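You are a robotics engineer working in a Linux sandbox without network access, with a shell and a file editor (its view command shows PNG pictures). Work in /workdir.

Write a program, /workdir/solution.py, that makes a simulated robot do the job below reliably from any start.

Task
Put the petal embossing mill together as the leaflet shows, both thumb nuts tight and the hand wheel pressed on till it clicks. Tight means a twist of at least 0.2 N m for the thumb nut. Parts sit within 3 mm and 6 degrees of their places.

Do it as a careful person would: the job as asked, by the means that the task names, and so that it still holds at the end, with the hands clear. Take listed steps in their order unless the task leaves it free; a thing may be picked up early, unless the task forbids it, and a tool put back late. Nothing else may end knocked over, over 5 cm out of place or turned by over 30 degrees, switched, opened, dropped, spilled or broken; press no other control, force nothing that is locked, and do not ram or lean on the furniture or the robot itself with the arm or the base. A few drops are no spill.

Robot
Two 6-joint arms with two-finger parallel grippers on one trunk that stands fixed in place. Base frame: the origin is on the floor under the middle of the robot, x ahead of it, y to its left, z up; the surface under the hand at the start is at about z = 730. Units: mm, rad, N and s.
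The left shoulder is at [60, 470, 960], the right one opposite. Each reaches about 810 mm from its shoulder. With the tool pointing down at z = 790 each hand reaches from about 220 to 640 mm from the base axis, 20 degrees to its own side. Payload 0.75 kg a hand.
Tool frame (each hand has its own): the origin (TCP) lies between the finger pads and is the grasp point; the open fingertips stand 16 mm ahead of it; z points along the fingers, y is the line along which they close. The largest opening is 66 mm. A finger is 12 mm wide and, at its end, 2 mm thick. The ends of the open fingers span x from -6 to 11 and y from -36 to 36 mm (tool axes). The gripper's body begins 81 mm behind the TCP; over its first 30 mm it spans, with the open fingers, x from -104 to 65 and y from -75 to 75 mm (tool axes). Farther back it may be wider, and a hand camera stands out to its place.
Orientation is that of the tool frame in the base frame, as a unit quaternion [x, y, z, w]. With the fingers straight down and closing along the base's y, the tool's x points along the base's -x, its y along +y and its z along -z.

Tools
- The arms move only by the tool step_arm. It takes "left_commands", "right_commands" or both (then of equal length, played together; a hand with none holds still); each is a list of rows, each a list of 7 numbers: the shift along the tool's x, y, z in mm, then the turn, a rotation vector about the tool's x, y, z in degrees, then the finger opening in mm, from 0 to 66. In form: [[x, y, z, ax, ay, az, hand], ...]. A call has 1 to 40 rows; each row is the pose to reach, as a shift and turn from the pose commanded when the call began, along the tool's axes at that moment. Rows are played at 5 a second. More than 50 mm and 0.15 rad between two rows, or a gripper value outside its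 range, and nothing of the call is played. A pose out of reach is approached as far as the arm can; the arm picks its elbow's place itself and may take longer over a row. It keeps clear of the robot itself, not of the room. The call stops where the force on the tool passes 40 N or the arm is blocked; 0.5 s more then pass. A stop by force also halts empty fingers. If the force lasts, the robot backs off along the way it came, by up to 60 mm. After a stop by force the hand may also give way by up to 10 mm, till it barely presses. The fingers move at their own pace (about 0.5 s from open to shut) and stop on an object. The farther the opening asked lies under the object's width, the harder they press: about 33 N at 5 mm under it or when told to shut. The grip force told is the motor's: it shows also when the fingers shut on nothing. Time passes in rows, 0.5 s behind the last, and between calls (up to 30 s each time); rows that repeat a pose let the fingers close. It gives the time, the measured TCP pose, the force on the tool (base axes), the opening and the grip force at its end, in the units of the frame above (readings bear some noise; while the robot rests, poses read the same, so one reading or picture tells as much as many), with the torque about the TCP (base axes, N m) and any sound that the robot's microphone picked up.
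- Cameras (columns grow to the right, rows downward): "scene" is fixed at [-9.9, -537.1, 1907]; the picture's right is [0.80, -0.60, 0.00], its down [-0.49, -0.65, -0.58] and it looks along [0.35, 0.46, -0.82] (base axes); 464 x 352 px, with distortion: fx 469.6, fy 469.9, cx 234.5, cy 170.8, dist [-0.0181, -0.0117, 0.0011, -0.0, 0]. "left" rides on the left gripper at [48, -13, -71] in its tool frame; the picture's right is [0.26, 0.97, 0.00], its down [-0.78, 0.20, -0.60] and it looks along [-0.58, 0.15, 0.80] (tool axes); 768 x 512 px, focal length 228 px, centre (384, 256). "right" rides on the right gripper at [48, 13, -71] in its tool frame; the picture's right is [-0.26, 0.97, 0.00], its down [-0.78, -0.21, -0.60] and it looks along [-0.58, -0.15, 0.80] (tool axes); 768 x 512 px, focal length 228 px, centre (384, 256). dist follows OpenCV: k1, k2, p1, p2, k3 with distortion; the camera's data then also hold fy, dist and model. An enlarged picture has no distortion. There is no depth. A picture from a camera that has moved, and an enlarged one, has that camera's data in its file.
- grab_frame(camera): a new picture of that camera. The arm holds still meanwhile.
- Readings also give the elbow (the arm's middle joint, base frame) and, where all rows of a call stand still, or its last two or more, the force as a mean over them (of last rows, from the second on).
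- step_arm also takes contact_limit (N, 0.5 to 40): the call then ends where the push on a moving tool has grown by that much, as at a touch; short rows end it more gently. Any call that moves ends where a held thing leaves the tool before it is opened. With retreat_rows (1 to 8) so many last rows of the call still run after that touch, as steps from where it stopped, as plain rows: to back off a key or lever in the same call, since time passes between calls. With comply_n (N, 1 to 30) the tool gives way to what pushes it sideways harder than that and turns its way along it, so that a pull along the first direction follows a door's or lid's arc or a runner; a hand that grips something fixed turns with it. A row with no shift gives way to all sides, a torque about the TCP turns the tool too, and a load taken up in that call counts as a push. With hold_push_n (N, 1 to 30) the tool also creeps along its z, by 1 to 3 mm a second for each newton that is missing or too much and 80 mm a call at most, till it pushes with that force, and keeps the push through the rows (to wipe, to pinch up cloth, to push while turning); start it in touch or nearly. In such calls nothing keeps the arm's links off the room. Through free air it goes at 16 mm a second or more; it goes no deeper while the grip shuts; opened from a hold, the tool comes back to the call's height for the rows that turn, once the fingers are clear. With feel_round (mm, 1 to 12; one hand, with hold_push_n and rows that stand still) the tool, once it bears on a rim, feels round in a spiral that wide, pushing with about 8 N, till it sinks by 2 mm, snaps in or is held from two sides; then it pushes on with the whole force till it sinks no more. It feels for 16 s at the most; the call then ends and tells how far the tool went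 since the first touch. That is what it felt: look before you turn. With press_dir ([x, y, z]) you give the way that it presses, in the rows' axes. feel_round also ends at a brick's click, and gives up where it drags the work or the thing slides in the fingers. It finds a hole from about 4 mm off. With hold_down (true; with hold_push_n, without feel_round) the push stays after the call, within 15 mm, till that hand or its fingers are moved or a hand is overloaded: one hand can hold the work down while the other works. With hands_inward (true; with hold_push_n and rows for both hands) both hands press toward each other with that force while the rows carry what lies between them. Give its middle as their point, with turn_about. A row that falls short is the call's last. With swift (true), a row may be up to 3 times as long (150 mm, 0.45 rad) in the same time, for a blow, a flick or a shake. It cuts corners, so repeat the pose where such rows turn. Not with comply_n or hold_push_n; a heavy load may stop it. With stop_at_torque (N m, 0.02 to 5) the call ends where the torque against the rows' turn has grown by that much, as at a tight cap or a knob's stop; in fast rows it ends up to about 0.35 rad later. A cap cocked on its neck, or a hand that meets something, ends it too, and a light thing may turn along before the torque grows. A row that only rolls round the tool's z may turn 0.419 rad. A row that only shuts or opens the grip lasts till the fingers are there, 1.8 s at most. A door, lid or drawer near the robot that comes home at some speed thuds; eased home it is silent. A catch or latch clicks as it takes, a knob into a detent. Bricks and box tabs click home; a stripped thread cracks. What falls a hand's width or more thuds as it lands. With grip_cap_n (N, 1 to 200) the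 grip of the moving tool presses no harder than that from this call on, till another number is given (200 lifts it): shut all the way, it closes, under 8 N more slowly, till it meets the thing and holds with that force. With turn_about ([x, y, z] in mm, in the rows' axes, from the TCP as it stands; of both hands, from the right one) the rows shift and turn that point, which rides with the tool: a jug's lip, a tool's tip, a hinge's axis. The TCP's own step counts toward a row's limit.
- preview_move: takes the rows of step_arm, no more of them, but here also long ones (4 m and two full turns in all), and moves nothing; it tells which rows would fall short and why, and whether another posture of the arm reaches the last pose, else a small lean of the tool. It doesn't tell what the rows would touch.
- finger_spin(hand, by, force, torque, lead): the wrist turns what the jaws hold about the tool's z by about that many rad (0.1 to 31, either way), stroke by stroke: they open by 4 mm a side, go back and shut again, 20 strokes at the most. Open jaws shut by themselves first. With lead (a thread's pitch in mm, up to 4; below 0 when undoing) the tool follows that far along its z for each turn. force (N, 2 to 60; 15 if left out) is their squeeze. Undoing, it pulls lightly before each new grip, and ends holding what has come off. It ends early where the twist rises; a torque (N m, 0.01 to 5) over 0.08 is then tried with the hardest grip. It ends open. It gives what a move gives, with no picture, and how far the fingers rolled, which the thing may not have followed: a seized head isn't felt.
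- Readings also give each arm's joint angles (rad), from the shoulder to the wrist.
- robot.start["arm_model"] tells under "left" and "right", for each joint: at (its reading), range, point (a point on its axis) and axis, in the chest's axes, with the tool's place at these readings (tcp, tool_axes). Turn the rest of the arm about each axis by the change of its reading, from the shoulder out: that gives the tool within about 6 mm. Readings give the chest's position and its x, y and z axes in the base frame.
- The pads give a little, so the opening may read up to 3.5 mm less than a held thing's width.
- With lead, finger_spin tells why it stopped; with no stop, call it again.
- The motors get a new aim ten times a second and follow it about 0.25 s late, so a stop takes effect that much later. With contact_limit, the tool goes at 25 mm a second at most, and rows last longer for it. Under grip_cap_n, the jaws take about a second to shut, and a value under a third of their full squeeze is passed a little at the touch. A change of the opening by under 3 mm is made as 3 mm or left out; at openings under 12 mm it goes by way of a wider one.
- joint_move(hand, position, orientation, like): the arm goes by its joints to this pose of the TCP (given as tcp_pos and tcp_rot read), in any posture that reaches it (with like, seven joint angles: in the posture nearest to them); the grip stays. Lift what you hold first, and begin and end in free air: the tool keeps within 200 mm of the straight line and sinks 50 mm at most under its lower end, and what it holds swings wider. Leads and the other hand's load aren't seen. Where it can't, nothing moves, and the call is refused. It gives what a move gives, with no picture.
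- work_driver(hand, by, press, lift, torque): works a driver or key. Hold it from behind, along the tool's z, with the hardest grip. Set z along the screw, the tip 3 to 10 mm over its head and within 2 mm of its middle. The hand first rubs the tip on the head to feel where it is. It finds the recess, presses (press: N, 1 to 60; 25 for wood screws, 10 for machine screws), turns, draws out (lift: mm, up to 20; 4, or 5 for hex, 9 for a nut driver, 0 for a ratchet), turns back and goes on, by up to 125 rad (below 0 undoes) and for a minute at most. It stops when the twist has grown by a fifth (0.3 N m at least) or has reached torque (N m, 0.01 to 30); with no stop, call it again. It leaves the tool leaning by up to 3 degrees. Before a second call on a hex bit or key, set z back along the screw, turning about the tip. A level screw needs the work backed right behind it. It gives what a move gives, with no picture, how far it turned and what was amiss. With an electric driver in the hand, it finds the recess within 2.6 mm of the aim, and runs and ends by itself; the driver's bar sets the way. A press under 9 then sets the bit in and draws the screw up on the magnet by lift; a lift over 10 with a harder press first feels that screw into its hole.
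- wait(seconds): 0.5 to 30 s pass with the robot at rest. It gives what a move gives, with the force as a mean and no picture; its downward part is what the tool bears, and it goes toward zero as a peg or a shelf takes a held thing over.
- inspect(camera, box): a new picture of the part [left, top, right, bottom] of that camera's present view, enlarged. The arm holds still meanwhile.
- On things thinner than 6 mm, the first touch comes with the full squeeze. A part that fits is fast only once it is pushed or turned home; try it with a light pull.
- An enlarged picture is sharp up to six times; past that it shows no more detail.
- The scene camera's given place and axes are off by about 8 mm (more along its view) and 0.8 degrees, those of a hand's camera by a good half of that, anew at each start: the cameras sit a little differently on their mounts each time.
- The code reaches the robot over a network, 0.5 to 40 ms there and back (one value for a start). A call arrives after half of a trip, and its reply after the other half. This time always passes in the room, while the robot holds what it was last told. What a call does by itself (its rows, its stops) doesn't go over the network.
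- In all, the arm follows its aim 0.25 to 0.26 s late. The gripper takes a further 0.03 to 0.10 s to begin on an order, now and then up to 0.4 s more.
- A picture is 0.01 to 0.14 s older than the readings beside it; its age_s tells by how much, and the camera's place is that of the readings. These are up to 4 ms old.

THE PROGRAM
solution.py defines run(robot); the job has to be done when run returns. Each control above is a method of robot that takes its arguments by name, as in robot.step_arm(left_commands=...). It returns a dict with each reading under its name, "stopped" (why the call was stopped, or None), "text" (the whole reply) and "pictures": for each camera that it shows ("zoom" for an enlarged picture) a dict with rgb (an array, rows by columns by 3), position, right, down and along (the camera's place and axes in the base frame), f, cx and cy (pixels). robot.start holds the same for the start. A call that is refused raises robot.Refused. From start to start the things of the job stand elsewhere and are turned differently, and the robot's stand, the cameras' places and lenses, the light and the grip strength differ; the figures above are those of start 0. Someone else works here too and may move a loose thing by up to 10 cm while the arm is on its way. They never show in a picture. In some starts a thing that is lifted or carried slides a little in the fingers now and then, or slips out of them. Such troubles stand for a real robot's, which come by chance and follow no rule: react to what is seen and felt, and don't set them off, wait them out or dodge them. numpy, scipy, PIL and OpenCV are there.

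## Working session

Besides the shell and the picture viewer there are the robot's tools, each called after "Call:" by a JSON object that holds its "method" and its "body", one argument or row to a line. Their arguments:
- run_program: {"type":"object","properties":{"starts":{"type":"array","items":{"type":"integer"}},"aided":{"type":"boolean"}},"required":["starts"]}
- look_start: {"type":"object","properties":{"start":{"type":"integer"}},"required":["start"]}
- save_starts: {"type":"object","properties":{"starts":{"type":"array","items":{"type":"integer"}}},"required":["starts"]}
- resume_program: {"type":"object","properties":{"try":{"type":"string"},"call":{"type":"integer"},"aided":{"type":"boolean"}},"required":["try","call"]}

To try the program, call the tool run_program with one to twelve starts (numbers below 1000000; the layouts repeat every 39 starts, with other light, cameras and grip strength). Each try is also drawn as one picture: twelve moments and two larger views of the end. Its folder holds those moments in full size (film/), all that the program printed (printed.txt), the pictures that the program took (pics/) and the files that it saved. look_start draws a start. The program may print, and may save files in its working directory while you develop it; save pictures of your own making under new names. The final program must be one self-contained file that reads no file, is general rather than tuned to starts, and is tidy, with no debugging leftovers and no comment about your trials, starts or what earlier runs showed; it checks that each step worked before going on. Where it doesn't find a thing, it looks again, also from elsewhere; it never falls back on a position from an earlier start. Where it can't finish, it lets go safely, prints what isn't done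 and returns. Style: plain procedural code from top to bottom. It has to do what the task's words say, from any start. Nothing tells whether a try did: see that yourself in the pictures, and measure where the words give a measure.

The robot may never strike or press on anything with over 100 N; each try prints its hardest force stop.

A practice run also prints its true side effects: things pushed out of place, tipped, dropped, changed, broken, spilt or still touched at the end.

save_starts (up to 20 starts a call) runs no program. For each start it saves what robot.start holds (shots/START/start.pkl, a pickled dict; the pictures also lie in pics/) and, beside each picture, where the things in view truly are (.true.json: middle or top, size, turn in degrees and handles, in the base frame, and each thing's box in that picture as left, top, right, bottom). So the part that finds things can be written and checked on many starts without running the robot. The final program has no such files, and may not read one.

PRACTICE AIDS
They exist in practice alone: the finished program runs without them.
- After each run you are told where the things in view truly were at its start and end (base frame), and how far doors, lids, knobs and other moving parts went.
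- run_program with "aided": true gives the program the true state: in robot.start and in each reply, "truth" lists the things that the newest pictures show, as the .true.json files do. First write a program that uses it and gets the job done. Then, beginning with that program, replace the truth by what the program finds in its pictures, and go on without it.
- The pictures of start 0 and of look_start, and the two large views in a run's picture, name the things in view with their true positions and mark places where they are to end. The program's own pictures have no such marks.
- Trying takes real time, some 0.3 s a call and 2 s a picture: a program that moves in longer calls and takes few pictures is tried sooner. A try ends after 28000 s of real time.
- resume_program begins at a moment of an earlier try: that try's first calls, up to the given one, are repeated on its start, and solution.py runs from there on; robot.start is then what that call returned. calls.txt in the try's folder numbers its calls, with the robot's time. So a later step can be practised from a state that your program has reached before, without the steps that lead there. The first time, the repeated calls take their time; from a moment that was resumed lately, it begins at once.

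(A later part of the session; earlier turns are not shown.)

```bash
cd /workdir && cat src/e_world.py
```

```text
# ---------------------------------------------------------------- looking

BLOB_AREAS = {'rubber roller': (600, 3300), 'hand wheel': (700, 3300), 'brass roller': (700, 3300), 'bridge plate': (2500, 11000),
              'feed table': (700, 5000), 'thumb nut': (90, 800), 'pressure block': (100, 1200), 'bearing block': (170, 1800)}


def place_view(V):
    V.camera = camera_pose(V.hand, V.q, offsets_of(V.hand))
    V.eye, V.tool = V.camera[:3, 3], tool_pose(V.hand, V.q)
    V.own = [(V.gripper, V.tool), (STAND, np.eye(4))]
    return V


def hand_view(h, picture):
    arm = W.arms[h]
    V = view(picture, np.eye(4))
    as_read = pose(np.array([picture[k] for k in ('right', 'down', 'along')]).T, picture['position'])
    V.hand, V.tint, V.gripper = h, arm.tint, gripper(arm.opening, 1)
    V.q = backward(h, as_read @ inv(CAMERA_MOUNT[h]))
    keep(V) #D
    return place_view(V)


def look(h, centre=None, radius=0.0):
    """A picture by the hand's camera: the whole of it, or enlarged round a place."""
    arm = W.arms[h]
    if centre is not None:
        x = carry(inv(camera_pose(h, arm.q, offsets_of(h))), [centre])[0]
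        depth = max(x[2], 20)
        half = np.array([1.5, 1]) * np.clip(arm.focal * radius * np.linalg.norm(x) / depth ** 2, 43, 256)
        middle = np.clip(arm.focal * x[:2] / depth + [384, 256], half, [768, 512] - half)
        if half[1] < 220:
            corners = np.r_[middle - half, middle + half].round().astype(int).tolist()
            return hand_view(h, W.robot.inspect(camera=h, box=corners)['pictures']['zoom'])
    picture = W.robot.grab_frame(camera=h)['pictures'][h]
    arm.tint = board_tint(picture['rgb'], arm.tint)
    return hand_view(h, picture)


def middle_of(model, T):
    return carry(T, [model.centre])[0]


def look_at(h, thing):
    T = tool_pose(h) @ W.arms[h].grip if thing is W.arms[h].held else thing.T
    return look(h, middle_of(thing.kind.model, T), 1.3 * thing.kind.model.radius + 10)


def find_mount(h, picture):
    """Where the camera truly sits on the hand, from the edges of the fingers in its picture."""
    V, fingers = view(picture, CAMERA_MOUNT[h]), finger_shape(W.arms[h].opening)
    fingers.length = fingers.length * np.where(fingers.at[:, 2] > -36, 1, 1e-4)
    poses = [shift((CAMERA_MOUNT[h][:3, 3] - [4, 0, 0]) * s) for s in (-0.12, -0.06, 0, 0.06, 0.12)]
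    fits = [refine([V], fingers, T, belief(np.eye(4), 5, 0.2), []) for T in sweep(V, fingers, poses, 12, [], 5)]
    best = max(fits, key=lambda f: f.score)
    log('mount', h, best.score, gap(np.eye(4), inv(best.T))[:3]) #D
    return inv(best.T) @ CAMERA_MOUNT[h] if best.score > 0.5 else None


def calibrate(V, fit):
    """Kalman update of the arm's offsets and the frame's place from a sighting of the frame."""
    centre = shift(W.frame.centre)
    sighted = inv(V.camera) @ fit.T @ centre
    noise = 4 * np.linalg.inv(fit.weight) + np.diag(np.repeat([0.5, 0.15 * DEG], 3) ** 2)
    steps = np.tile(np.repeat([1e-4, 1e-4, 0.02, 1e-4], 3), 2).tolist() + [0.02, 0.02, 0.02, 1e-4]

    def miss(state):
        return gap(frame_pose(state) @ centre, camera_pose(V.hand, V.q, offsets_of(V.hand, state)) @ sighted)

    for drift in (0.15, 3, 60):
        spread, state = W.spread + np.diag(np.r_[np.zeros(24), drift, drift, 0, drift / 150] ** 2), W.state
        for _ in range(3):
            now = miss(state)
            J = np.array([(miss(state + d) - now) / d.sum() for d in np.diag(steps)]).T
            surprise, S = now + J @ (W.state - state), J @ spread @ J.T + noise
            gain = spread @ J.T @ np.linalg.inv(S)
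            state = W.state - gain @ surprise
        oddness = surprise @ np.linalg.solve(S, surprise)
        log('  frame', V.hand, fit.score, surprise[:3], surprise[3:] / DEG, oddness, level=1) #D
        if oddness < 30:
            W.state, W.spread = state, spread - gain @ J @ spread
            return True
    return False


def covers(V, skip=None):
    """Everything that may hide something from a view."""
    arm = W.arms[V.hand]
    held = [(arm.held.kind.model, V.tool @ arm.grip)] if arm.held and arm.held is not skip else []
    return V.own + held + loose_shapes(skip)


def sight_frame(views, guesses=(), reach=25):
    """Find the frame in views from one posture and learn from it. Gives its pose as these views show it."""
    V, F = views[0], frame_pose()
    others = covers(V) + seated_shapes()
    fits = [] if len(guesses) else [refine(views, W.frame, F, belief(F, 5, 1.5), others)]
    if not fits or fits[0].score < 0.5:
        guesses = guesses if len(guesses) else F @ spin(np.outer([-8, -4, 0, 4, 8], DEG * Z))
        fits += [refine(views, W.frame, T, belief(T, 20, 5), others, (12, 8, 5, 3, 2, 1.2)) for T in sweep(V, W.frame, guesses, reach, others, 5)]
    fit = max(fits, key=lambda f: f.score, default=None)
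    if fit: show(V, W.frame, fit.T, others, f'frame {fit.score:.2f}') #D
    if fit is None or fit.score < 0.42:
        return None
    teal, _, in_view = coverage(V, W.frame, fit.T, ['teal'], others)
    sighted = inv(V.camera) @ fit.T
    if teal < 0.55 or in_view < 0.1 or not calibrate(V, fit):
        return None
    for U in views:
        place_view(U)
    return V.camera @ sighted


def blobs(V, mask, z, areas):
    """Middles and outlines of the patches of a mask whose size, were they at height z, is within areas."""
    mask = cv2.morphologyEx(mask.astype(np.uint8), cv2.MORPH_OPEN, np.ones((3, 3)))
    n, labels, stats, centres = cv2.connectedComponentsWithStats(cv2.morphologyEx(mask, cv2.MORPH_CLOSE, np.ones((3, 3))))
    found = []
    for i in range(1, n):
        place = on_plane(V, centres[i], z)[0]
        x = project(V, place[None])[1][0]
        area = stats[i, 4] * x[2] ** 3 / V.f ** 2 / np.linalg.norm(x)
        if areas[0] < area < areas[1] and np.linalg.norm(x) < 650 and place[0] > 140:
            found.append((area, place, np.argwhere(labels == i)[:, ::-1]))
    return [f[1:] for f in sorted(found, key=lambda f: -f[0])]


def find_frame(V):
    """Search a whole picture for the frame."""
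    others = covers(V) + seated_shapes()
    for place, _ in blobs(V, colours(V)['teal'], TABLE_Z + 45, (4000, 45000))[:2]:
        guesses = shift(np.r_[place[:2], W.state[26]]) @ turns_about(Z, 60) @ shift([10, 0, 0])
        fits = [refine([V], W.frame, T, belief(T, 20, 5), others, (12, 8, 5, 3, 2, 1.2)) for T in sweep(V, W.frame, guesses, 45, others, 6)]
        fit = max(fits, key=lambda f: f.score, default=None)
        if fit and fit.score > 0.58 and coverage(V, W.frame, fit.T, ['teal'], others)[2] > 0.55:
            W.state[[24, 25, 27]] = fit.T[0, 3], fit.T[1, 3], np.arctan2(fit.T[1, 0], fit.T[0, 0])
            W.spread[[24, 25, 27], [24, 25, 27]] += [100 ** 2, 100 ** 2, 1]
            if calibrate(V, fit):
                W.frame_known = True
                place_view(V)
                return True
    return False


def strain(q):
    """How awkward postures are."""
    limits = np.maximum(np.maximum(JOINT_LOW + 0.22 - q, q - JOINT_HIGH + 0.22), 0) / 0.22
    stretch = np.maximum(0.95 - q[..., 2], 0) / 0.3
    return np.where(in_reach(q), 0.5 * (limits ** 2).sum(-1) + stretch ** 2 + 0.1 * np.abs(q[..., 3]) + 0.05 * np.abs(q[..., 5]), np.inf)


def viewpoint(h, target, away, tried=()):
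    """A posture that shows a place from above and clear of the fingers, unlike the postures tried."""
    arm = W.arms[h]
    grid = np.meshgrid(np.arange(12) * 30 * DEG, np.array([8, 22, 36, 50]) * DEG, np.arange(12) * 30 * DEG, [1, 1.3])
    yaw, tilt, roll, far = [g.ravel() for g in grid]
    R = pointing(yaw, tilt, roll)
    eyes = target - away * far[:, None] * R[..., 2]
    q = joints_for(h, pose(R @ align(unit([0, -0.4, 1]), Z), eyes) @ inv(arm.mount))
    cost = strain(q) + 1.2 * tilt + 2 * (far - 1) + 0.15 * np.abs(q - arm.q).sum(1)
    for other_hand, other in tried:
        eye = camera_pose(other_hand, other, offsets_of(other_hand))[:3, 3]
        cost += 1.5 * np.exp(-((unit(eyes - target) - unit(eye - target)) ** 2).sum(1) / 0.2)
        cost += (other_hand == h) * 0.8 * np.exp(-(q - other)[:, 5] ** 2)
    screens = [(STAND, np.eye(4))] + [s for s in mill_shapes()[:1] if np.linalg.norm(middle_of(*s) - target) > 60]
    shapes = obstacles() + W.leaflet + W.unseen
    for i in np.argsort(cost)[:min(150, np.isfinite(cost).sum())]:
        if not any(hidden(m, T, eyes[i], target[None], 8)[0] for m, T in screens) and free_room(h, q[i:i + 1], WIDE_OPEN, shapes)[0] > 24:
            return q[i]
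    return None


def go_and_see(target, away, tried, hands=None):
    """Bring a camera over a place, by the nearer arm if it can. Gives the hand."""
    for h in hands or sorted(SIDE, key=lambda h: np.linalg.norm(shoulder(h) - target)):
        q = viewpoint(h, target, away, tried)
        if q is not None:
            W.arms[h].fingers = W.arms[h].fingers if W.arms[h].held else WIDE_OPEN
            travel(h, q)
            tried.append((h, q))
            return h
    raise Trouble('a place is out of sight')


def floor_under(place):
    x = carry(inv(W.board), [place])[0]
    return W.board[2, 3] - BOARD_THICKNESS * (abs(x[0]) > BOARD.high[0] or abs(x[1]) > BOARD.high[1])


def likely_rest(kind, T):
    """What is to be believed of a part that seems to lie at T: if it is nearly level, it lies level."""
    ups = (kind.rests[:, None] @ kind.same)[..., 2, :3].reshape(-1, 3) @ T[:3, :3].T
    up, centre = ups[np.argmax(ups[:, 2])], middle_of(kind.model, T)
    if up[2] < np.cos(8.5 * DEG):
        return belief(T, 5, 5)
    tilt, axis = rotvec(align(up, Z)), T[:3, :3] @ kind.axis
    level = nudge(T, np.r_[0, 0, 0, tilt - axis * (tilt @ axis)], centre)
    height = carry(level, kind.model.corners)[:, 2].min() - floor_under(centre)
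    if abs(height) > 3.5:
        return belief(level, [10, 10, 4], [2, 2, 20])
    return belief(shift(-height * Z) @ level, [10, 10, 1.5], [1, 1, 20])


def fit_part(views, kind, T, prior, others, widths=(9, 6, 4, 2.5, 1.5, 1.2)):
    """Refine a part's pose. A round part is kept from turning about its own axis."""
    axis = np.r_[0, 0, 0, T[:3, :3] @ kind.axis]
    fit = refine(views, kind.model, T, Record(T=prior.T, weight=prior.weight + 1e7 * np.outer(axis, axis)), others, widths)
    fit.score /= kind.crisp
    return fit


def best_match(V, kind, poses, reach, others, sd=(6, 8), keep=4):
    """The best fit of a part that starts from any of the poses, judged by its edges and its colour."""
    best = Record(quality=0.0, score=0.0, in_view=0.0, T=poses[0])
    for T in sweep(V, kind.model, poses, reach, others, keep):
        fit = fit_part([V], kind, T, belief(T, *sd), others, (9, 6, 4, 2.5, 1.5))
        inside, rim, in_view = coverage(V, kind.model, fit.T, kind.colours, others)
        fit.quality = fit.score * min(1, inside / 0.7) * (1 - max(0, rim - 0.25)) * min(1, in_view / 0.45)
        fit.in_view = in_view
        best = max(best, fit, key=lambda f: f.quality)
    return best


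def settle(views, kind, T, others):
    """The exact pose of a loose part that lies at about T, or end over end from that."""
    fits = [fit_part(views, kind, U, likely_rest(kind, U), others, (4, 2.5, 1.5, 1.2)) for U in [T] + [T @ twin for twin in kind.twins]]
    log('   settle', [round(f.evidence) for f in fits], [round(f.score, 2) for f in fits]) #D
    return max(fits, key=lambda f: f.evidence + 12 * (f is fits[0])).T


def identify(V, kind, place, lenient):
    """The pose of a part of this kind near a place, however it lies, or None."""
    model, others = kind.model, covers(V) + mill_shapes()
    lying = shift(np.r_[place[:2], floor_under(place) + kind.lifted / 2]) @ turns_about(Z, int(16 + 0.55 * model.radius))[:, None] @ kind.rests
    lying = lying.reshape(-1, 4, 4)
    best = best_match(V, kind, lying, 7 + 0.2 * model.radius, others, keep=6)
    if best.quality < 0.68 and model.radius < 50:
        leaning = [nudge(T, np.r_[0, 0, 3, 23 * DEG * a], middle_of(model, T)) for T in lying for a in (X, Y, -X, -Y)]
        best = max(best, best_match(V, kind, leaning, 9, others, keep=6), key=lambda f: f.quality)
    show(V, model, best.T, others, f'{kind.name[:7]} {best.score:.2f} {best.quality:.2f}') #D
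    if best.quality < (0.45 if lenient else 0.58) or best.in_view < (0.5 if lenient else 0.9):
        return None
    return settle([V], kind, best.T, others)


def find_again(thing, views):
    """Find a part near where it is thought to lie, in views of which the first is the newest."""
    kind, V = thing.kind, views[0]
    others, centre = covers(V, thing) + mill_shapes(), middle_of(kind.model, thing.T)
    poses = [nudge(thing.T, np.r_[0, 0, 0, a * DEG * Z], centre) for a in (0, -5, 5)]
    best = best_match(V, kind, poses, 12, others, keep=3)
    show(V, kind.model, best.T, others, f'again {best.score:.2f} {best.quality:.2f}') #D
    still = np.linalg.norm(middle_of(kind.model, best.T) - centre) < 4
    if best.quality < 0.45 and not (still and best.score > 0.65):
        return False
    thing.T = settle(views if still else views[:1], kind, best.T, others)
    return True


def note_holder(kind, T):
    """A part that lies above the board has its holder under it."""
    low, centre = carry(T, kind.model.corners)[:, 2].min(), middle_of(kind.model, T)
    if kind.lifted and low > W.board[2, 3] + 3 and not any(np.linalg.norm(U[:2, 3] - centre[:2]) < 30 for _, U in W.holders):
        top = centre[2] - 3 * (kind.name == 'bridge plate') - W.board[2, 3]
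        half = [13, 0.62 * (kind.model.high - kind.model.centre)[1] + 5]
        yaw = np.arctan2(-T[0, 1], T[1, 1])
        W.holders.append((solid([box(-half[0], half[0], -half[1], half[1], 0, top)]), pose(turn(yaw * Z), np.r_[centre[:2], W.board[2, 3]])))


def note_wood(V, unexplained):
    """Take wooden things on the board for obstacles."""
    top = W.board[2, 3]
    on_board = silhouette(V, [(solid([box(-155, 155, -395, 395, -1, 0)]), W.board)])
    for place, pixels in blobs(V, colours(V)['wood'] & unexplained & on_board, top + 12, (200, 2500)):
        steep = unit(V.eye - place)[2] > 0.75
        if steep and not any(np.linalg.norm(U[:2, 3] - place[:2]) < 60 for _, U in W.holders):
            low, high = [cv2.convexHull((on_plane(V, pixels, z) - place)[:, :2].astype(np.float32)) for z in (top, top + 20)]
            area, outline = cv2.intersectConvexConvex(low, high)
            if area > 60:
                W.holders.append((solid([prism(outline[:, 0], 2, 0, 24)]), shift(np.r_[place[:2], top])))
                log('holder at', place, area) #D


def missing(name):
    return sum(n == name for n, _ in SEATS) - sum(t.kind.name == name for t in W.things)


def scan(V, lenient=False):
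    """Bring the list of loose parts up to date with a whole picture just taken. Only if lenient do half hidden ones count."""
    for thing in [t for t in W.things if t.seat is None and not any(t is a.held for a in W.arms.values())]:
        pixel, x = project(V, middle_of(thing.kind.model, thing.T)[None])
        if 30 < x[0, 2] < 450 and (pixel > 25).all() and (pixel < V.size - 25).all():
            inside, _, in_view = coverage(V, thing.kind.model, thing.T, thing.kind.colours, covers(V, thing) + mill_shapes())
            if in_view > 0.7 and inside < 0.2 and not find_again(thing, [look_at(V.hand, thing)]):
                log('gone', thing.kind.name, inside) #D
                W.things = [t for t in W.things if t is not thing]
    close_ups, by_hand = [], silhouette(V, V.own[:1], 5)
    for name, areas in BLOB_AREAS.items():
        kind = W.kinds[name]
        unexplained = ~silhouette(V, covers(V) + mill_shapes(), 2)
        for place, pixels in blobs(V, colours(V)[kind.colours[0]] & unexplained, W.board[2, 3] + 15, areas):
            x = carry(inv(W.board), [place])[0]
            whole = (pixels > 1).all() and (pixels < V.size - 2).all() and not by_hand[pixels[:, 1], pixels[:, 0]].any()
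            if missing(name) <= 0 or not whole or not -215 < x[0] < 215 + 60 * lenient or abs(x[1]) > 560 or np.linalg.norm(place - V.eye) > 480:
                continue
            size = 1.35 * kind.model.radius + 10
            near = [U for U, p, r in close_ups if np.linalg.norm(p - place) < 10 and size <= r < 1.7 * size]
            U = near[0] if near else look(V.hand, place, size)
            close_ups.append((U, place, size))
            T = identify(U, kind, place, lenient)
            if T is not None and all(np.linalg.norm(middle_of(*s) - middle_of(kind.model, T)) > 14 for s in loose_shapes()):
                W.things.append(Record(kind=kind, T=T, seat=None))
                note_holder(kind, T)
                log('found', name, middle_of(kind.model, T), 'up', T[2, :3], 'yaw', np.arctan2(T[1, 0], T[0, 0]) / DEG) #D
    note_wood(V, ~silhouette(V, covers(V) + mill_shapes(), 3))


BOARD = shape([box(-170, 170, -410, 410, -BOARD_THICKNESS, 0)], step=6)
WALL = solid([box(-600, 900, 560, 900, -90, 900)])


def find_board(views):
    """Fit the board to the purple in the views; behind it the leaflet stands."""
    points = []
    for V in map(place_view, views):
        for _, pixels in blobs(V, colours(V)['board'], W.state[26], (15000, np.inf)):
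            points.append(on_plane(V, pixels[::5], W.state[26])[:, :2])
    if not points:
        raise Trouble('the board is not to be seen')
    centre, size, angle = cv2.minAreaRect(np.vstack(points).astype(np.float32))
    yaw = ((angle + 90 * (size[0] > size[1]) + 90) % 180 - 90) * DEG
    T = pose(turn(yaw * Z), np.r_[centre, W.state[26]])
    W.board = refine(views, BOARD, T, belief(T, [30, 30, 0.1], [0.01, 0.01, 3]), [], (16, 10, 6, 3, 2)).T
    W.fixed = [(STAND, np.eye(4)), (BOARD, W.board), (solid([box(-600, 900, -1200, 1200, -90, -BOARD_THICKNESS)]), W.board),
               (WALL, W.board)]
    W.leaflet = [(solid([prism([[205, -9], [400, 270], [500, 270], [500, -9]], 1, -330, 330)]), W.board)]
    W.unseen = [(solid([box(-220, 260, -520, 520, 0, 40)]), W.board)]
    log('board', W.board[:3, 3], rotvec(W.board) / DEG, size) #D


def search(names, places=None):
    """Look over the board, from ever new sides, until no part of these kinds is missing."""
    tried = []
    grid = [(0, 270), (0, -270), (110, 0), (-130, 0), (130, 330), (130, -330), (-140, 330), (-140, -330), (130, 150), (130, -150)]
    targets = list(places or []) + list(carry(W.board, np.c_[grid, np.zeros(len(grid))]))
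    for k, target in enumerate(targets + targets):
        if all(missing(n) <= 0 for n in names):
            return True
        try:
            scan(look(go_and_see(target, 290, tried)), k >= len(targets))
        except Trouble as trouble:
            log('search:', trouble) #D
            continue
    return all(missing(n) <= 0 for n in names)


def survey():
    """Find the frame, calibrate both arms on it, then find the board and the parts."""
    tried, wide = [], []
    found = any(find_frame(hand_view(h, W.robot.start['pictures'][h])) for h in SIDE)
    for x, y in [(460, 110), (460, -110), (460, 330), (460, -330), (380, 0), (560, 0)]:
        found = found or find_frame(look(go_and_see(np.array([x, y, TABLE_Z]), 380, tried)))
    if not found:
        raise Trouble('the frame is not to be seen')
    for h in ('right', 'left'):
        tried, sightings = [], 0
        while sightings < 3:
            if len(tried) > 7:
                raise Trouble(f'the {h} arm cannot be calibrated on the frame')
            centre = middle_of(W.frame, frame_pose())
            wide.append(look(go_and_see(centre, 270, tried, [h])))
            sightings += sight_frame([look(h, centre, 130), wide[-1]], reach=40) is not None or find_frame(place_view(wide[-1]))
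    find_board(wide)
    scan(wide[-1])
    search(W.kinds)


def begin(robot):
    W.robot, W.frame, W.kinds, W.frame_known = robot, frame_shape(), part_kinds(), False
    W.things, W.holders, W.leaflet, W.unseen, W.lost_at = [], [], [], [], None
    W.fixed = [(STAND, np.eye(4)), (solid([box(100, 1300, -1200, 1200, 600, TABLE_Z + 150)]), np.eye(4)),
               (WALL, shift([400, 30, TABLE_Z]))]
    W.state = np.r_[np.zeros(24), 0, 0, TABLE_Z + BOARD_THICKNESS, 0]
    W.spread = np.diag(np.r_[np.tile(np.repeat([2.5 * DEG, 2.5 * DEG, 1.5, 0.4 * DEG], 3), 2), 1, 1, 1.5, 0.01] ** 2)
    W.arms = {h: Record(other=other, held=None, grip=None, width=0.0, fingers=WIDE_OPEN, way=np.zeros(6), trim=np.zeros((2, 6)))
              for h, other in (('left', 'right'), ('right', 'left'))}
    take_in(robot.start)
    for h, arm in W.arms.items():
        picture = robot.start['pictures'][h]
        arm.focal, arm.tint = picture['f'], board_tint(picture['rgb'], np.array([0.12, 0.22, 4.8]))
        mount = find_mount(h, picture)
        arm.mount = CAMERA_MOUNT[h] if mount is None else mount
    for h in SIDE:
        anchor(h)
```

```bash
cd /workdir && cat src/f_plan.py src/g_steps.py
```

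```text
# ---------------------------------------------------------------- choosing grasps

HANDS = list(SIDE)
BACK_OFF, RELAY_COST, SHOULDER_LOAD = 50.0, 3.0, 12.6


def subset(found, i):
    return Record(**{key: value[i] for key, value in vars(found).items()})


def options(kind, sites, rise, grasps=None, hands=HANDS):
    """All ways in which an arm can hold the part at one of the sites, back off from it and move it by rise."""
    G, widths, costs = (kind.grasps, kind.widths, kind.costs) if grasps is None else grasps
    local = kind.same[:, None] @ G
    site, same, grasp = np.nonzero(np.einsum('ni,sgi->nsg', sites[:, 2, :3], local[..., :3, 2]) < -0.25)
    up = np.einsum('ni,nij->nj', sites[site, 2], local[same, grasp])
    floor = np.minimum(carry(sites, kind.model.skin)[..., 2].min(1), W.board[2, 3])[site]
    body = (up[:, :3] @ np.vstack(BODY).T).min(1) - 6
    tips = (up[:, :3] @ np.vstack([FINGER[0], FINGER[0] * [1, -1, 1]]).T).min(1) - np.abs(up[:, 1]) * (widths[grasp] / 2 + 4)
    i = np.flatnonzero(up[:, 3] + np.minimum(body, tips) > floor + 0.5)
    site, same, grasp = site[i], same[i], grasp[i]
    T, columns = sites[site] @ local[same, grasp], []
    for h in hands:
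        q = joints_for(h, T)
        i = np.flatnonzero(in_reach(q))
        cost = strain(q[i]) + 0.6 * np.arccos(np.clip(-T[i, 2, 2], -1, 1)) ** 2 + costs[grasp[i]] / 2
        load = weight_torques(h, q[i], kind.mass)[:, 1]
        cost += np.where(load < SHOULDER_LOAD, 0.8 * np.maximum(load - SHOULDER_LOAD + 1.5, 0) ** 2, np.inf)
        for U in (T[i] @ shift(-BACK_OFF * Z), shift(rise) @ T[i]):
            there = joints_for(h, U)
            cost += np.where(np.abs(there - q[i]).max(1) < 0.8, 0.3 * strain(there), np.inf)
        i, cost = i[np.isfinite(cost)], cost[np.isfinite(cost)]
        columns.append((np.full(len(i), HANDS.index(h)), site[i], same[i], grasp[i], widths[grasp[i]], T[i], cost))
    return Record(**dict(zip(('hand', 'site', 'same', 'grasp', 'width', 'T', 'cost'), map(np.concatenate, zip(*columns)))))


def crowding(found, rise, play, shapes):
    """The cost of how near the hand comes to things in each option, its fingers opened by play."""
    room, leaflet = np.full((2, len(found.cost)), 25.0)
    moves = [(0, 0, play), (0, 0.4, 0), (0.35, 0, play), (0, 1, 0), (1, 0, play)]
    for hand, width in set(zip(found.hand, found.width)):
        for back, part, wider in moves:
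            i = np.flatnonzero((found.hand == hand) & (found.width == width) & (room > 0.5))
            for i in np.array_split(i, len(i) // 300 + 1) if len(i) else []:
                h, opening = HANDS[hand], min(width + wider, WIDE_OPEN)
                q = joints_for(h, shift(part * rise) @ found.T[i] @ shift(-back * BACK_OFF * Z))
                room[i] = np.minimum(room[i], hand_room(h, q, opening, shapes))
                if back == part == 0:
                    leaflet[i] = hand_room(h, q, opening, W.leaflet)
    return np.where(room > 0.5, 2 * np.maximum(1 - room / 7, 0) ** 2, np.inf) + 0.15 * np.maximum(8 - leaflet, 0)


def cheapest(found, onward, rise, play, shapes, most=900):
    """The option with the least cost, counting what follows it and how near it comes to things. None if there is none."""
    total, best = found.cost + onward, None
    order = np.argsort(total)[:min(most, np.isfinite(total).sum())]
    for k in range(0, len(order), 45):
        i = order[k:k + 45]
        if best and best.cost < total[i[0]] + 0.15:
            break
        checked = total[i] + crowding(subset(found, i), rise, play, shapes)
        if checked.min() < (best.cost if best else np.inf):
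            best = subset(found, i[np.argmin(checked)])
            best.cost, best.h = checked.min(), HANDS[best.hand]
    return best


def least(index, values, size):
    result = np.full(size, np.inf)
    np.minimum.at(result, index, values)
    return result


def seat_options(kind, seat, grasps=None, hands=HANDS):
    """The ways to hold the part in its seat that leave room for the hand."""
    rise = -kind.way * (kind.entry + 20)
    found = options(kind, (frame_pose() @ seat)[None], frame_pose()[:3, :3] @ rise, grasps, hands)
    if kind.name == 'thumb nut':
        found.cost += stroke_cost(found, seat)
    found = subset(found, np.isfinite(found.cost))
    found.cost += crowding(found, frame_pose()[:3, :3] @ rise, 7, W.fixed + mill_shapes())
    return subset(found, np.isfinite(found.cost))


def free_spots(thing):
    """Places on the board where a part can be laid down."""
    grid = carry(W.board, [[x, y, 12] for x in (-125, -75, -20, 40, 110) for y in np.linspace(-360, 360, 13)])
    room = clearance(grid[:, None], 0, W.holders + mill_shapes() + loose_shapes(thing), 200) - thing.kind.model.radius
    liking, spots = np.minimum(room, 75) - 0.12 * np.linalg.norm(grid[:, :2] - [380, 0], axis=1) - 1000 * (room < 22), []
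    while len(spots) < 8 and liking.max() > -500:
        spots.append(grid[np.argmax(liking)] - 12 * Z)
        liking -= 30 * (np.linalg.norm(grid - spots[-1], axis=1) < 130) + 1000 * (np.linalg.norm(grid - spots[-1], axis=1) < 20)
    return np.array(spots).reshape(-1, 3)


def with_relays(thing, value):
    """Extend the cost of each hand's grasps by ways that lay the part down and take it anew.

    Also gives the places for that, each with the cost from there on.
    """
    kind = thing.kind
    rests = kind.rests[:kind.steady]
    sites = (shift(free_spots(thing))[:, None, None] @ turns_about(Z, 12)[:, None] @ rests).reshape(-1, 4, 4)
    found = options(kind, sites, 30 * Z)
    extra = RELAY_COST + 0.7 * (np.arange(len(sites)) % len(rests) > 0)
    for _ in range(2):
        onward, taken = extra + least(found.site, found.cost + value[found.hand, found.grasp], len(sites)), value
        value = np.minimum(value, least((found.hand, found.grasp), found.cost + onward[found.site], value.shape))
    return value, Record(sites=sites, onward=onward, extra=extra, value=taken)


def best_pick(thing, T, value):
    found = options(thing.kind, T[None], 30 * Z)
    return cheapest(found, value[found.hand, found.grasp], 30 * Z, 12, obstacles(thing))


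def seat_value(kind, seat):
    found = seat_options(kind, seat)
    return least((found.hand, found.grasp), found.cost, (2, len(kind.grasps)))


def plan_pick(thing, seat):
    """The grasp that leads to the seat with the least trouble."""
    value = seat_value(thing.kind, seat)
    choice = best_pick(thing, thing.T, value)
    log('direct', thing.kind.name, choice and (choice.h, choice.cost), 'seat', value.min(1)) #D
    if choice is None or choice.cost > value.min() + RELAY_COST + 1.5:
        choice = best_pick(thing, thing.T, with_relays(thing, value)[0])
    if choice is None:
        raise Trouble(f'there is no way to take the {thing.kind.name}')
    log('pick plan', choice.h, choice.cost, 'width', choice.width, 'tool z', choice.T[:3, 2], 'x', choice.T[:3, 0], 'q', joints_for(choice.h, choice.T)) #D
    return choice


def present_grasp(h):
    arm = W.arms[h]
    return inv(arm.grip)[None], np.array([arm.width]), np.zeros(1)


def plan_relay(h, seat):
    """Where to lay the held part down so that a better grasp is to be had. Without a seat, anywhere."""
    thing = W.arms[h].held
    value = np.zeros((2, len(thing.kind.grasps))) if seat is None else seat_value(thing.kind, seat)
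    relays, best = with_relays(thing, value)[1], None
    found = options(thing.kind, shift(3 * Z) @ relays.sites, 30 * Z, present_grasp(h), [h])
    for _ in range(10):
        choice = cheapest(found, relays.onward[found.site], 30 * Z, 9, obstacles(thing))
        if choice is None or (best and best.cost < choice.cost + 0.3):
            break
        then = best_pick(thing, relays.sites[choice.site], relays.value)
        choice.cost += relays.extra[choice.site] + (then.cost if then else 50) - relays.onward[choice.site]
        relays.onward[choice.site] = np.inf
        best = choice if best is None or choice.cost < best.cost else best
    if best is None:
        raise Trouble(f'there is no place to lay the {thing.kind.name} down')
    log('relay plan', best.cost, relays.sites[best.site][:3, 3], 'up', relays.sites[best.site][2, :3]) #D
    return best


def stroke_cost(found, seat):
    """A grasp of a nut must leave room to turn it."""
    centre, cost = (frame_pose() @ seat)[:3, 3], np.zeros(len(found.cost))
    for hand, h in enumerate(HANDS):
        i = np.flatnonzero(found.hand == hand)
        for angle in (-25, -50, -75) if len(i) else []:
            q = joints_for(h, nudge(found.T[i], np.r_[0, 0, 0, angle * DEG * Z], centre))
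            cost[i] += np.where(np.abs(q - joints_for(h, found.T[i])).max(1) < 2.2, 0.3 * strain(q), np.inf)
    return cost


# ---------------------------------------------------------------- taking and laying down

ATTEMPTS = 4


def holding():
    return next((h for h, arm in W.arms.items() if arm.held), None)


def forget(thing):
    W.things = [t for t in W.things if t is not thing]


def let_go(h, play):
    """Open the fingers by play and draw the hand back along them."""
    arm = W.arms[h]
    thing, arm.held = arm.held, None
    if thing:
        thing.T = tool_pose(h) @ arm.grip
    set_fingers(h, arm.width + play)
    glide(h, tool_pose(h) @ shift(-BACK_OFF * Z), 8)


def pick(thing, choice):
    """Take a loose part, looking at it twice on the way."""
    h, kind, arm = choice.h, thing.kind, W.arms[choice.h]
    hold, views = inv(thing.T) @ choice.T, []
    arm.fingers, arm.width = WIDE_OPEN, choice.width
    travel(h, joints_for(h, choice.T @ shift(-BACK_OFF * Z)))
    for back in (22, 12):
        before = thing.T @ shift(kind.model.centre)
        views.insert(0, look_at(h, thing))
        if not find_again(thing, views):
            forget(thing)
            glide(h, tool_pose(h) @ shift(-(BACK_OFF - 22) * (back < 22) * Z - 5 * Z))
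            scan(look(h))
            raise Trouble(f'the {kind.name} is not where it was')
        moved = gap(before, thing.T @ shift(kind.model.centre))
        log(' seen again', moved[:3], moved[3:] / DEG) #D
        if np.linalg.norm(moved[:3]) > 12 or np.linalg.norm(moved[3:]) > 12 * DEG:
            raise Trouble(f'the {kind.name} lies differently now')
        arm.fingers = min(WIDE_OPEN, choice.width + 13)
        T = thing.T @ hold
        if back == 22:
            glide(h, T @ shift(-back * Z))
    try:
        for attempt in range(3):
            arrive(h, T @ shift(-back * Z), T[:3, 2], 1.0)
            push(h, T[:3, 2], back)
            if np.linalg.norm(gap(tool_pose(h), T)[:3]) < 1.8 + attempt / 2:
                break
        set_fingers(h, 0)
        log(' gripped', arm.opening, 'of', choice.width, W.reply[h + '_finger_force']) #D
        if not -5 < arm.opening - choice.width < 2.5:
            raise Trouble(f'the fingers missed the {kind.name}')
    except Trouble:
        let_go(h, 13)
        raise
    arm.held, arm.grip = thing, inv(tool_pose(h)) @ thing.T
    off_centre = (hold @ shift(PAD))[:3, 3]
    arm.grip = shift(-carry(arm.grip, [off_centre])[0, 1] * Y) @ arm.grip
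    glide(h, shift(30 * Z) @ tool_pose(h), 7)
    measure_grip(h, [look_at(h, thing)])
    return h


def measure_grip(h, views):
    """See how the held part sits between the fingers."""
    arm, V = W.arms[h], views[0]
    kind, guess = arm.held.kind, V.tool @ arm.grip
    others, axes = covers(V, arm.held) + mill_shapes(), V.tool[:3, :3]
    fit = fit_part(views, kind, guess, belief(guess, [3, 0.8, 3], [2.5, 6, 2.5], axes), others)
    if fit.score < 0.6:
        pinch = carry(V.tool, [PAD])[0]
        turned = [nudge(guess, np.r_[0, 0, 0, a * DEG * axes[:, 1]], pinch) for a in range(-48, 49, 6)]
        fits = [fit_part(views, kind, T, belief(T, [5, 2, 5], [4, 8, 4], axes), others, (12, 8, 5, 3, 2, 1.2))
                for T in sweep(V, kind.model, turned, 14, others, 5)]
        fit = max(fits + [fit], key=lambda f: f.score)
    change = gap(arm.grip @ shift(kind.model.centre), inv(V.tool) @ fit.T @ shift(kind.model.centre))
    show(V, kind.model, fit.T, others, f'grip {fit.score:.2f}'); log(' grip', fit.score, change[:3], change[3:] / DEG, 'opening', arm.opening) #D
    if fit.score > 0.35:
        arm.grip = inv(V.tool) @ fit.T


def put_down(h, seat=None):
    """Lay the held part on the board, ready for a better grasp."""
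    arm = W.arms[h]
    for _ in range(3):
        choice = plan_relay(h, seat)
        site = choice.T @ arm.grip
        travel(h, joints_for(h, shift(60 * Z) @ choice.T) if in_reach(joints_for(h, shift(60 * Z) @ choice.T))
               else joints_for(h, shift(30 * Z) @ choice.T))
        scan(look(h))
        if clearance(carry(site[None], arm.held.kind.model.skin), 0, W.holders + mill_shapes() + loose_shapes())[0] > 10:
            break
    measure_grip(h, [look_at(h, arm.held)])
    arrive(h, shift(6 * Z) @ site @ inv(arm.grip), -Z, 2.5)
    push(h, -Z, 14, 2.0)
    let_go(h, 9)


def push(h, way, depth, lag=3.0):
    """Go on along way in short stages, until depth or until the tool is held up. Gives how far it came."""
    for done in np.linspace(0, depth, int(depth / 6.1) + 2)[1:]:
        behind = advance(h, way * depth / (int(depth / 6.1) + 1))
        if behind > lag:
            break
    return done - behind


# ---------------------------------------------------------------- fitting parts in

def see_mill(h, seat, size):
    """Look at a seat, close up and whole. Gives the views and the frame's pose in them."""
    views = [look(h, seat, size), look(h)]
    F = sight_frame(views[::-1])
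    if F is None and find_frame(views[1]):
        F = sight_frame([place_view(V) for V in views[::-1]])
    log(' frame seen', F is not None) #D
    return views, F


def share_in_view(h, q):
    """How much of the frame the held part would leave in view in a posture."""
    arm = W.arms[h]
    V = place_view(Record(hand=h, q=q, f=arm.focal, c=np.array([384, 256]), size=np.array([768, 512]), gripper=gripper(arm.opening, 1)))
    return len(visible(V, W.frame, frame_pose(), covers(V) + seated_shapes(), 9999)) / len(W.frame.at)


def peek(h):
    """Step aside to see the frame past the held part, and come back."""
    arm, here = W.arms[h], tool_pose(h)
    shifts = np.vstack([ring(r, z, 8) for r, z in ((50, 10), (90, 25))])
    turns = np.vstack([ring(0.3, z, 4) for z in (-0.5, 0, 0.5)])
    q = joints_for(h, pose(turn(turns) @ here[:3, :3], here[:3, 3] + shifts[:, None]).reshape(-1, 4, 4))
    q = q[(strain(q) < 2) & (np.abs(q - arm.q).max(1) < 1.2)]
    q = q[free_room(h, q, arm.opening, obstacles() + W.leaflet) > 12]
    worth = np.array([share_in_view(h, p) for p in q]) - 0.02 * strain(q) - 0.02 * np.abs(q - arm.q).sum(1)
    for i in np.argsort(-worth)[:12:4]:
        travel(h, q[i])
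        log(' peek', worth[i], share_in_view(h, q[i]), gap(here, tool_pose(h))) #D
        if see_mill(h, frame_pose()[:3, 3] + 80 * Z, 100)[1] is not None:
            return travel(h, joints_for(h, here))
    raise Trouble('the frame is not to be seen')


def aim(h, seat, blind):
    """The tool pose that has the held part in its seat, by new pictures. If blind, the part hides most of the frame."""
    arm = W.arms[h]
    model = arm.held.kind.model
    here, there = middle_of(model, tool_pose(h) @ arm.grip), middle_of(model, frame_pose() @ seat)
    place, size = 0.7 * here + 0.3 * there, 1.3 * model.radius + 0.4 * np.linalg.norm(here - there) + 8
    if blind:
        views, F = [look(h, place, size)], frame_pose()
        F = refine(views, W.frame, F, belief(F, 0.4, 0.15), covers(views[0]) + seated_shapes(), (3, 2, 1.2)).T
        log(' sliver', gap(frame_pose(), F)[:3], gap(frame_pose(), F)[3:] / DEG) #D
    else:
        views, F = see_mill(h, place, size)
    measure_grip(h, views)
    if F is None:
        raise Trouble('the frame is not to be seen')
    show(views[0], [(model, views[0].tool @ arm.grip), (W.frame, F)], None, covers(views[0]) + mill_shapes(), 'aim') #D
    return F @ seat @ inv(arm.grip)


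def bring(h, seat):
    """Carry the held part before its seat, and gives the seat as this grasp meets it. None if the grasp does not suit."""
    kind = W.arms[h].held.kind
    found = seat_options(kind, seat, present_grasp(h), [h])
    if not len(found.cost):
        return None
    choice = subset(found, np.argmin(found.cost))
    log('bring', choice.cost, 'tool z', choice.T[:3, 2], 'x', choice.T[:3, 0], 'q', joints_for(h, choice.T)) #D
    travel(h, joints_for(h, shift(-(kind.entry + 20) * frame_pose()[:3, :3] @ kind.way) @ choice.T))
    return seat @ kind.same[choice.same]


def insert(h, seat):
    """Lower the held part into its seat."""
    kind = W.arms[h].held.kind
    blind = share_in_view(h, W.arms[h].q) < 0.04
    if blind:
        peek(h)
    T = aim(h, seat, blind)
    way = frame_pose()[:3, :3] @ kind.way
    outside = shift(-(kind.entry + 15) * way) @ T
    try:
        arrive(h, shift(-(kind.entry + 6) * way) @ T, way, 1.2)
        if kind.entry > kind.gate + 5:
            glide(h, shift(-(kind.gate + 4) * way) @ T, 7)
        for attempt in range(3):
            arrive(h, shift(-kind.gate * way) @ aim(h, seat, blind), way, 0.55)
            came = push(h, way, kind.gate + 3)
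            miss = gap(tool_pose(h), aim(h, seat, blind))
            log(' pushed', came, 'of', kind.gate, 'left', miss[:3], miss[3:] / DEG) #D
            if miss[:3] @ way < 1.5:
                return
            glide(h, shift(-(kind.gate + 2 - miss[:3] @ way) * way) @ tool_pose(h), 5)
        raise Trouble(f'the {kind.name} does not go in')
    except Trouble:
        glide(h, shift((outside - tool_pose(h))[:3, 3] @ way * way) @ tool_pose(h), 6)
        raise


def check_seat(h, thing, seat):
    """See whether a part just let go lies in its seat."""
    kind = thing.kind
    views, F = see_mill(h, middle_of(kind.model, thing.T), 1.3 * kind.model.radius + 15)
    T = (frame_pose() if F is None else F) @ seat
    others = covers(views[0], thing) + mill_shapes()
    fit = fit_part(views, kind, T, belief(T, 2.5, 3), others)
    miss = gap(T @ shift(kind.model.centre), fit.T @ shift(kind.model.centre))
    show(views[0], kind.model, fit.T, others, f'seat {fit.score:.2f}'); log(' seat', kind.name, fit.score, miss[:3], miss[3:] / DEG) #D
    thing.T = fit.T
    return fit.score > 0.4 and np.linalg.norm(miss[:3]) < 2.5 and np.linalg.norm(miss[3:]) < 5 * DEG


def recover():
    """After a trouble: a hand that has lost its part opens, and the part is to be looked for."""
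    for h, arm in W.arms.items():
        if arm.held and take_in(W.robot.wait(seconds=0.5)) and arm.opening < arm.width - 6:
            W.lost_at = middle_of(arm.held.kind.model, tool_pose(h) @ arm.grip) * [1, 1, 0] + W.board[2, 3] * Z
            forget(arm.held)
            arm.held, arm.fingers = None, WIDE_OPEN


def choose(name, seat):
    """The loose part of this kind that lies most to the seat's side."""
    if missing(name) > 0:
        search([name], [] if W.lost_at is None else [W.lost_at])
    loose = [t for t in W.things if t.kind.name == name and t.seat is None]
    if not loose:
        raise Trouble(f'no {name} is to be found')
    return max(loose, key=lambda t: t.T[1, 3] * seat[1, 3])


def mount(name, seat):
    """Put one part in its seat. Gives whether it worked."""
    for attempt in range(ATTEMPTS):
        try:
            h = holding()
            if h is None:
                thing = choose(name, seat)
                h = pick(thing, plan_pick(thing, seat))
            thing, as_held = W.arms[h].held, bring(h, seat)
            if as_held is None:
                put_down(h, seat)
                continue
            insert(h, as_held)
            let_go(h, 7)
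            if check_seat(h, thing, as_held):
                thing.seat = seat
                return True
        except Trouble as trouble:
            log('TROUBLE', trouble) #D
            recover()
    return False
```

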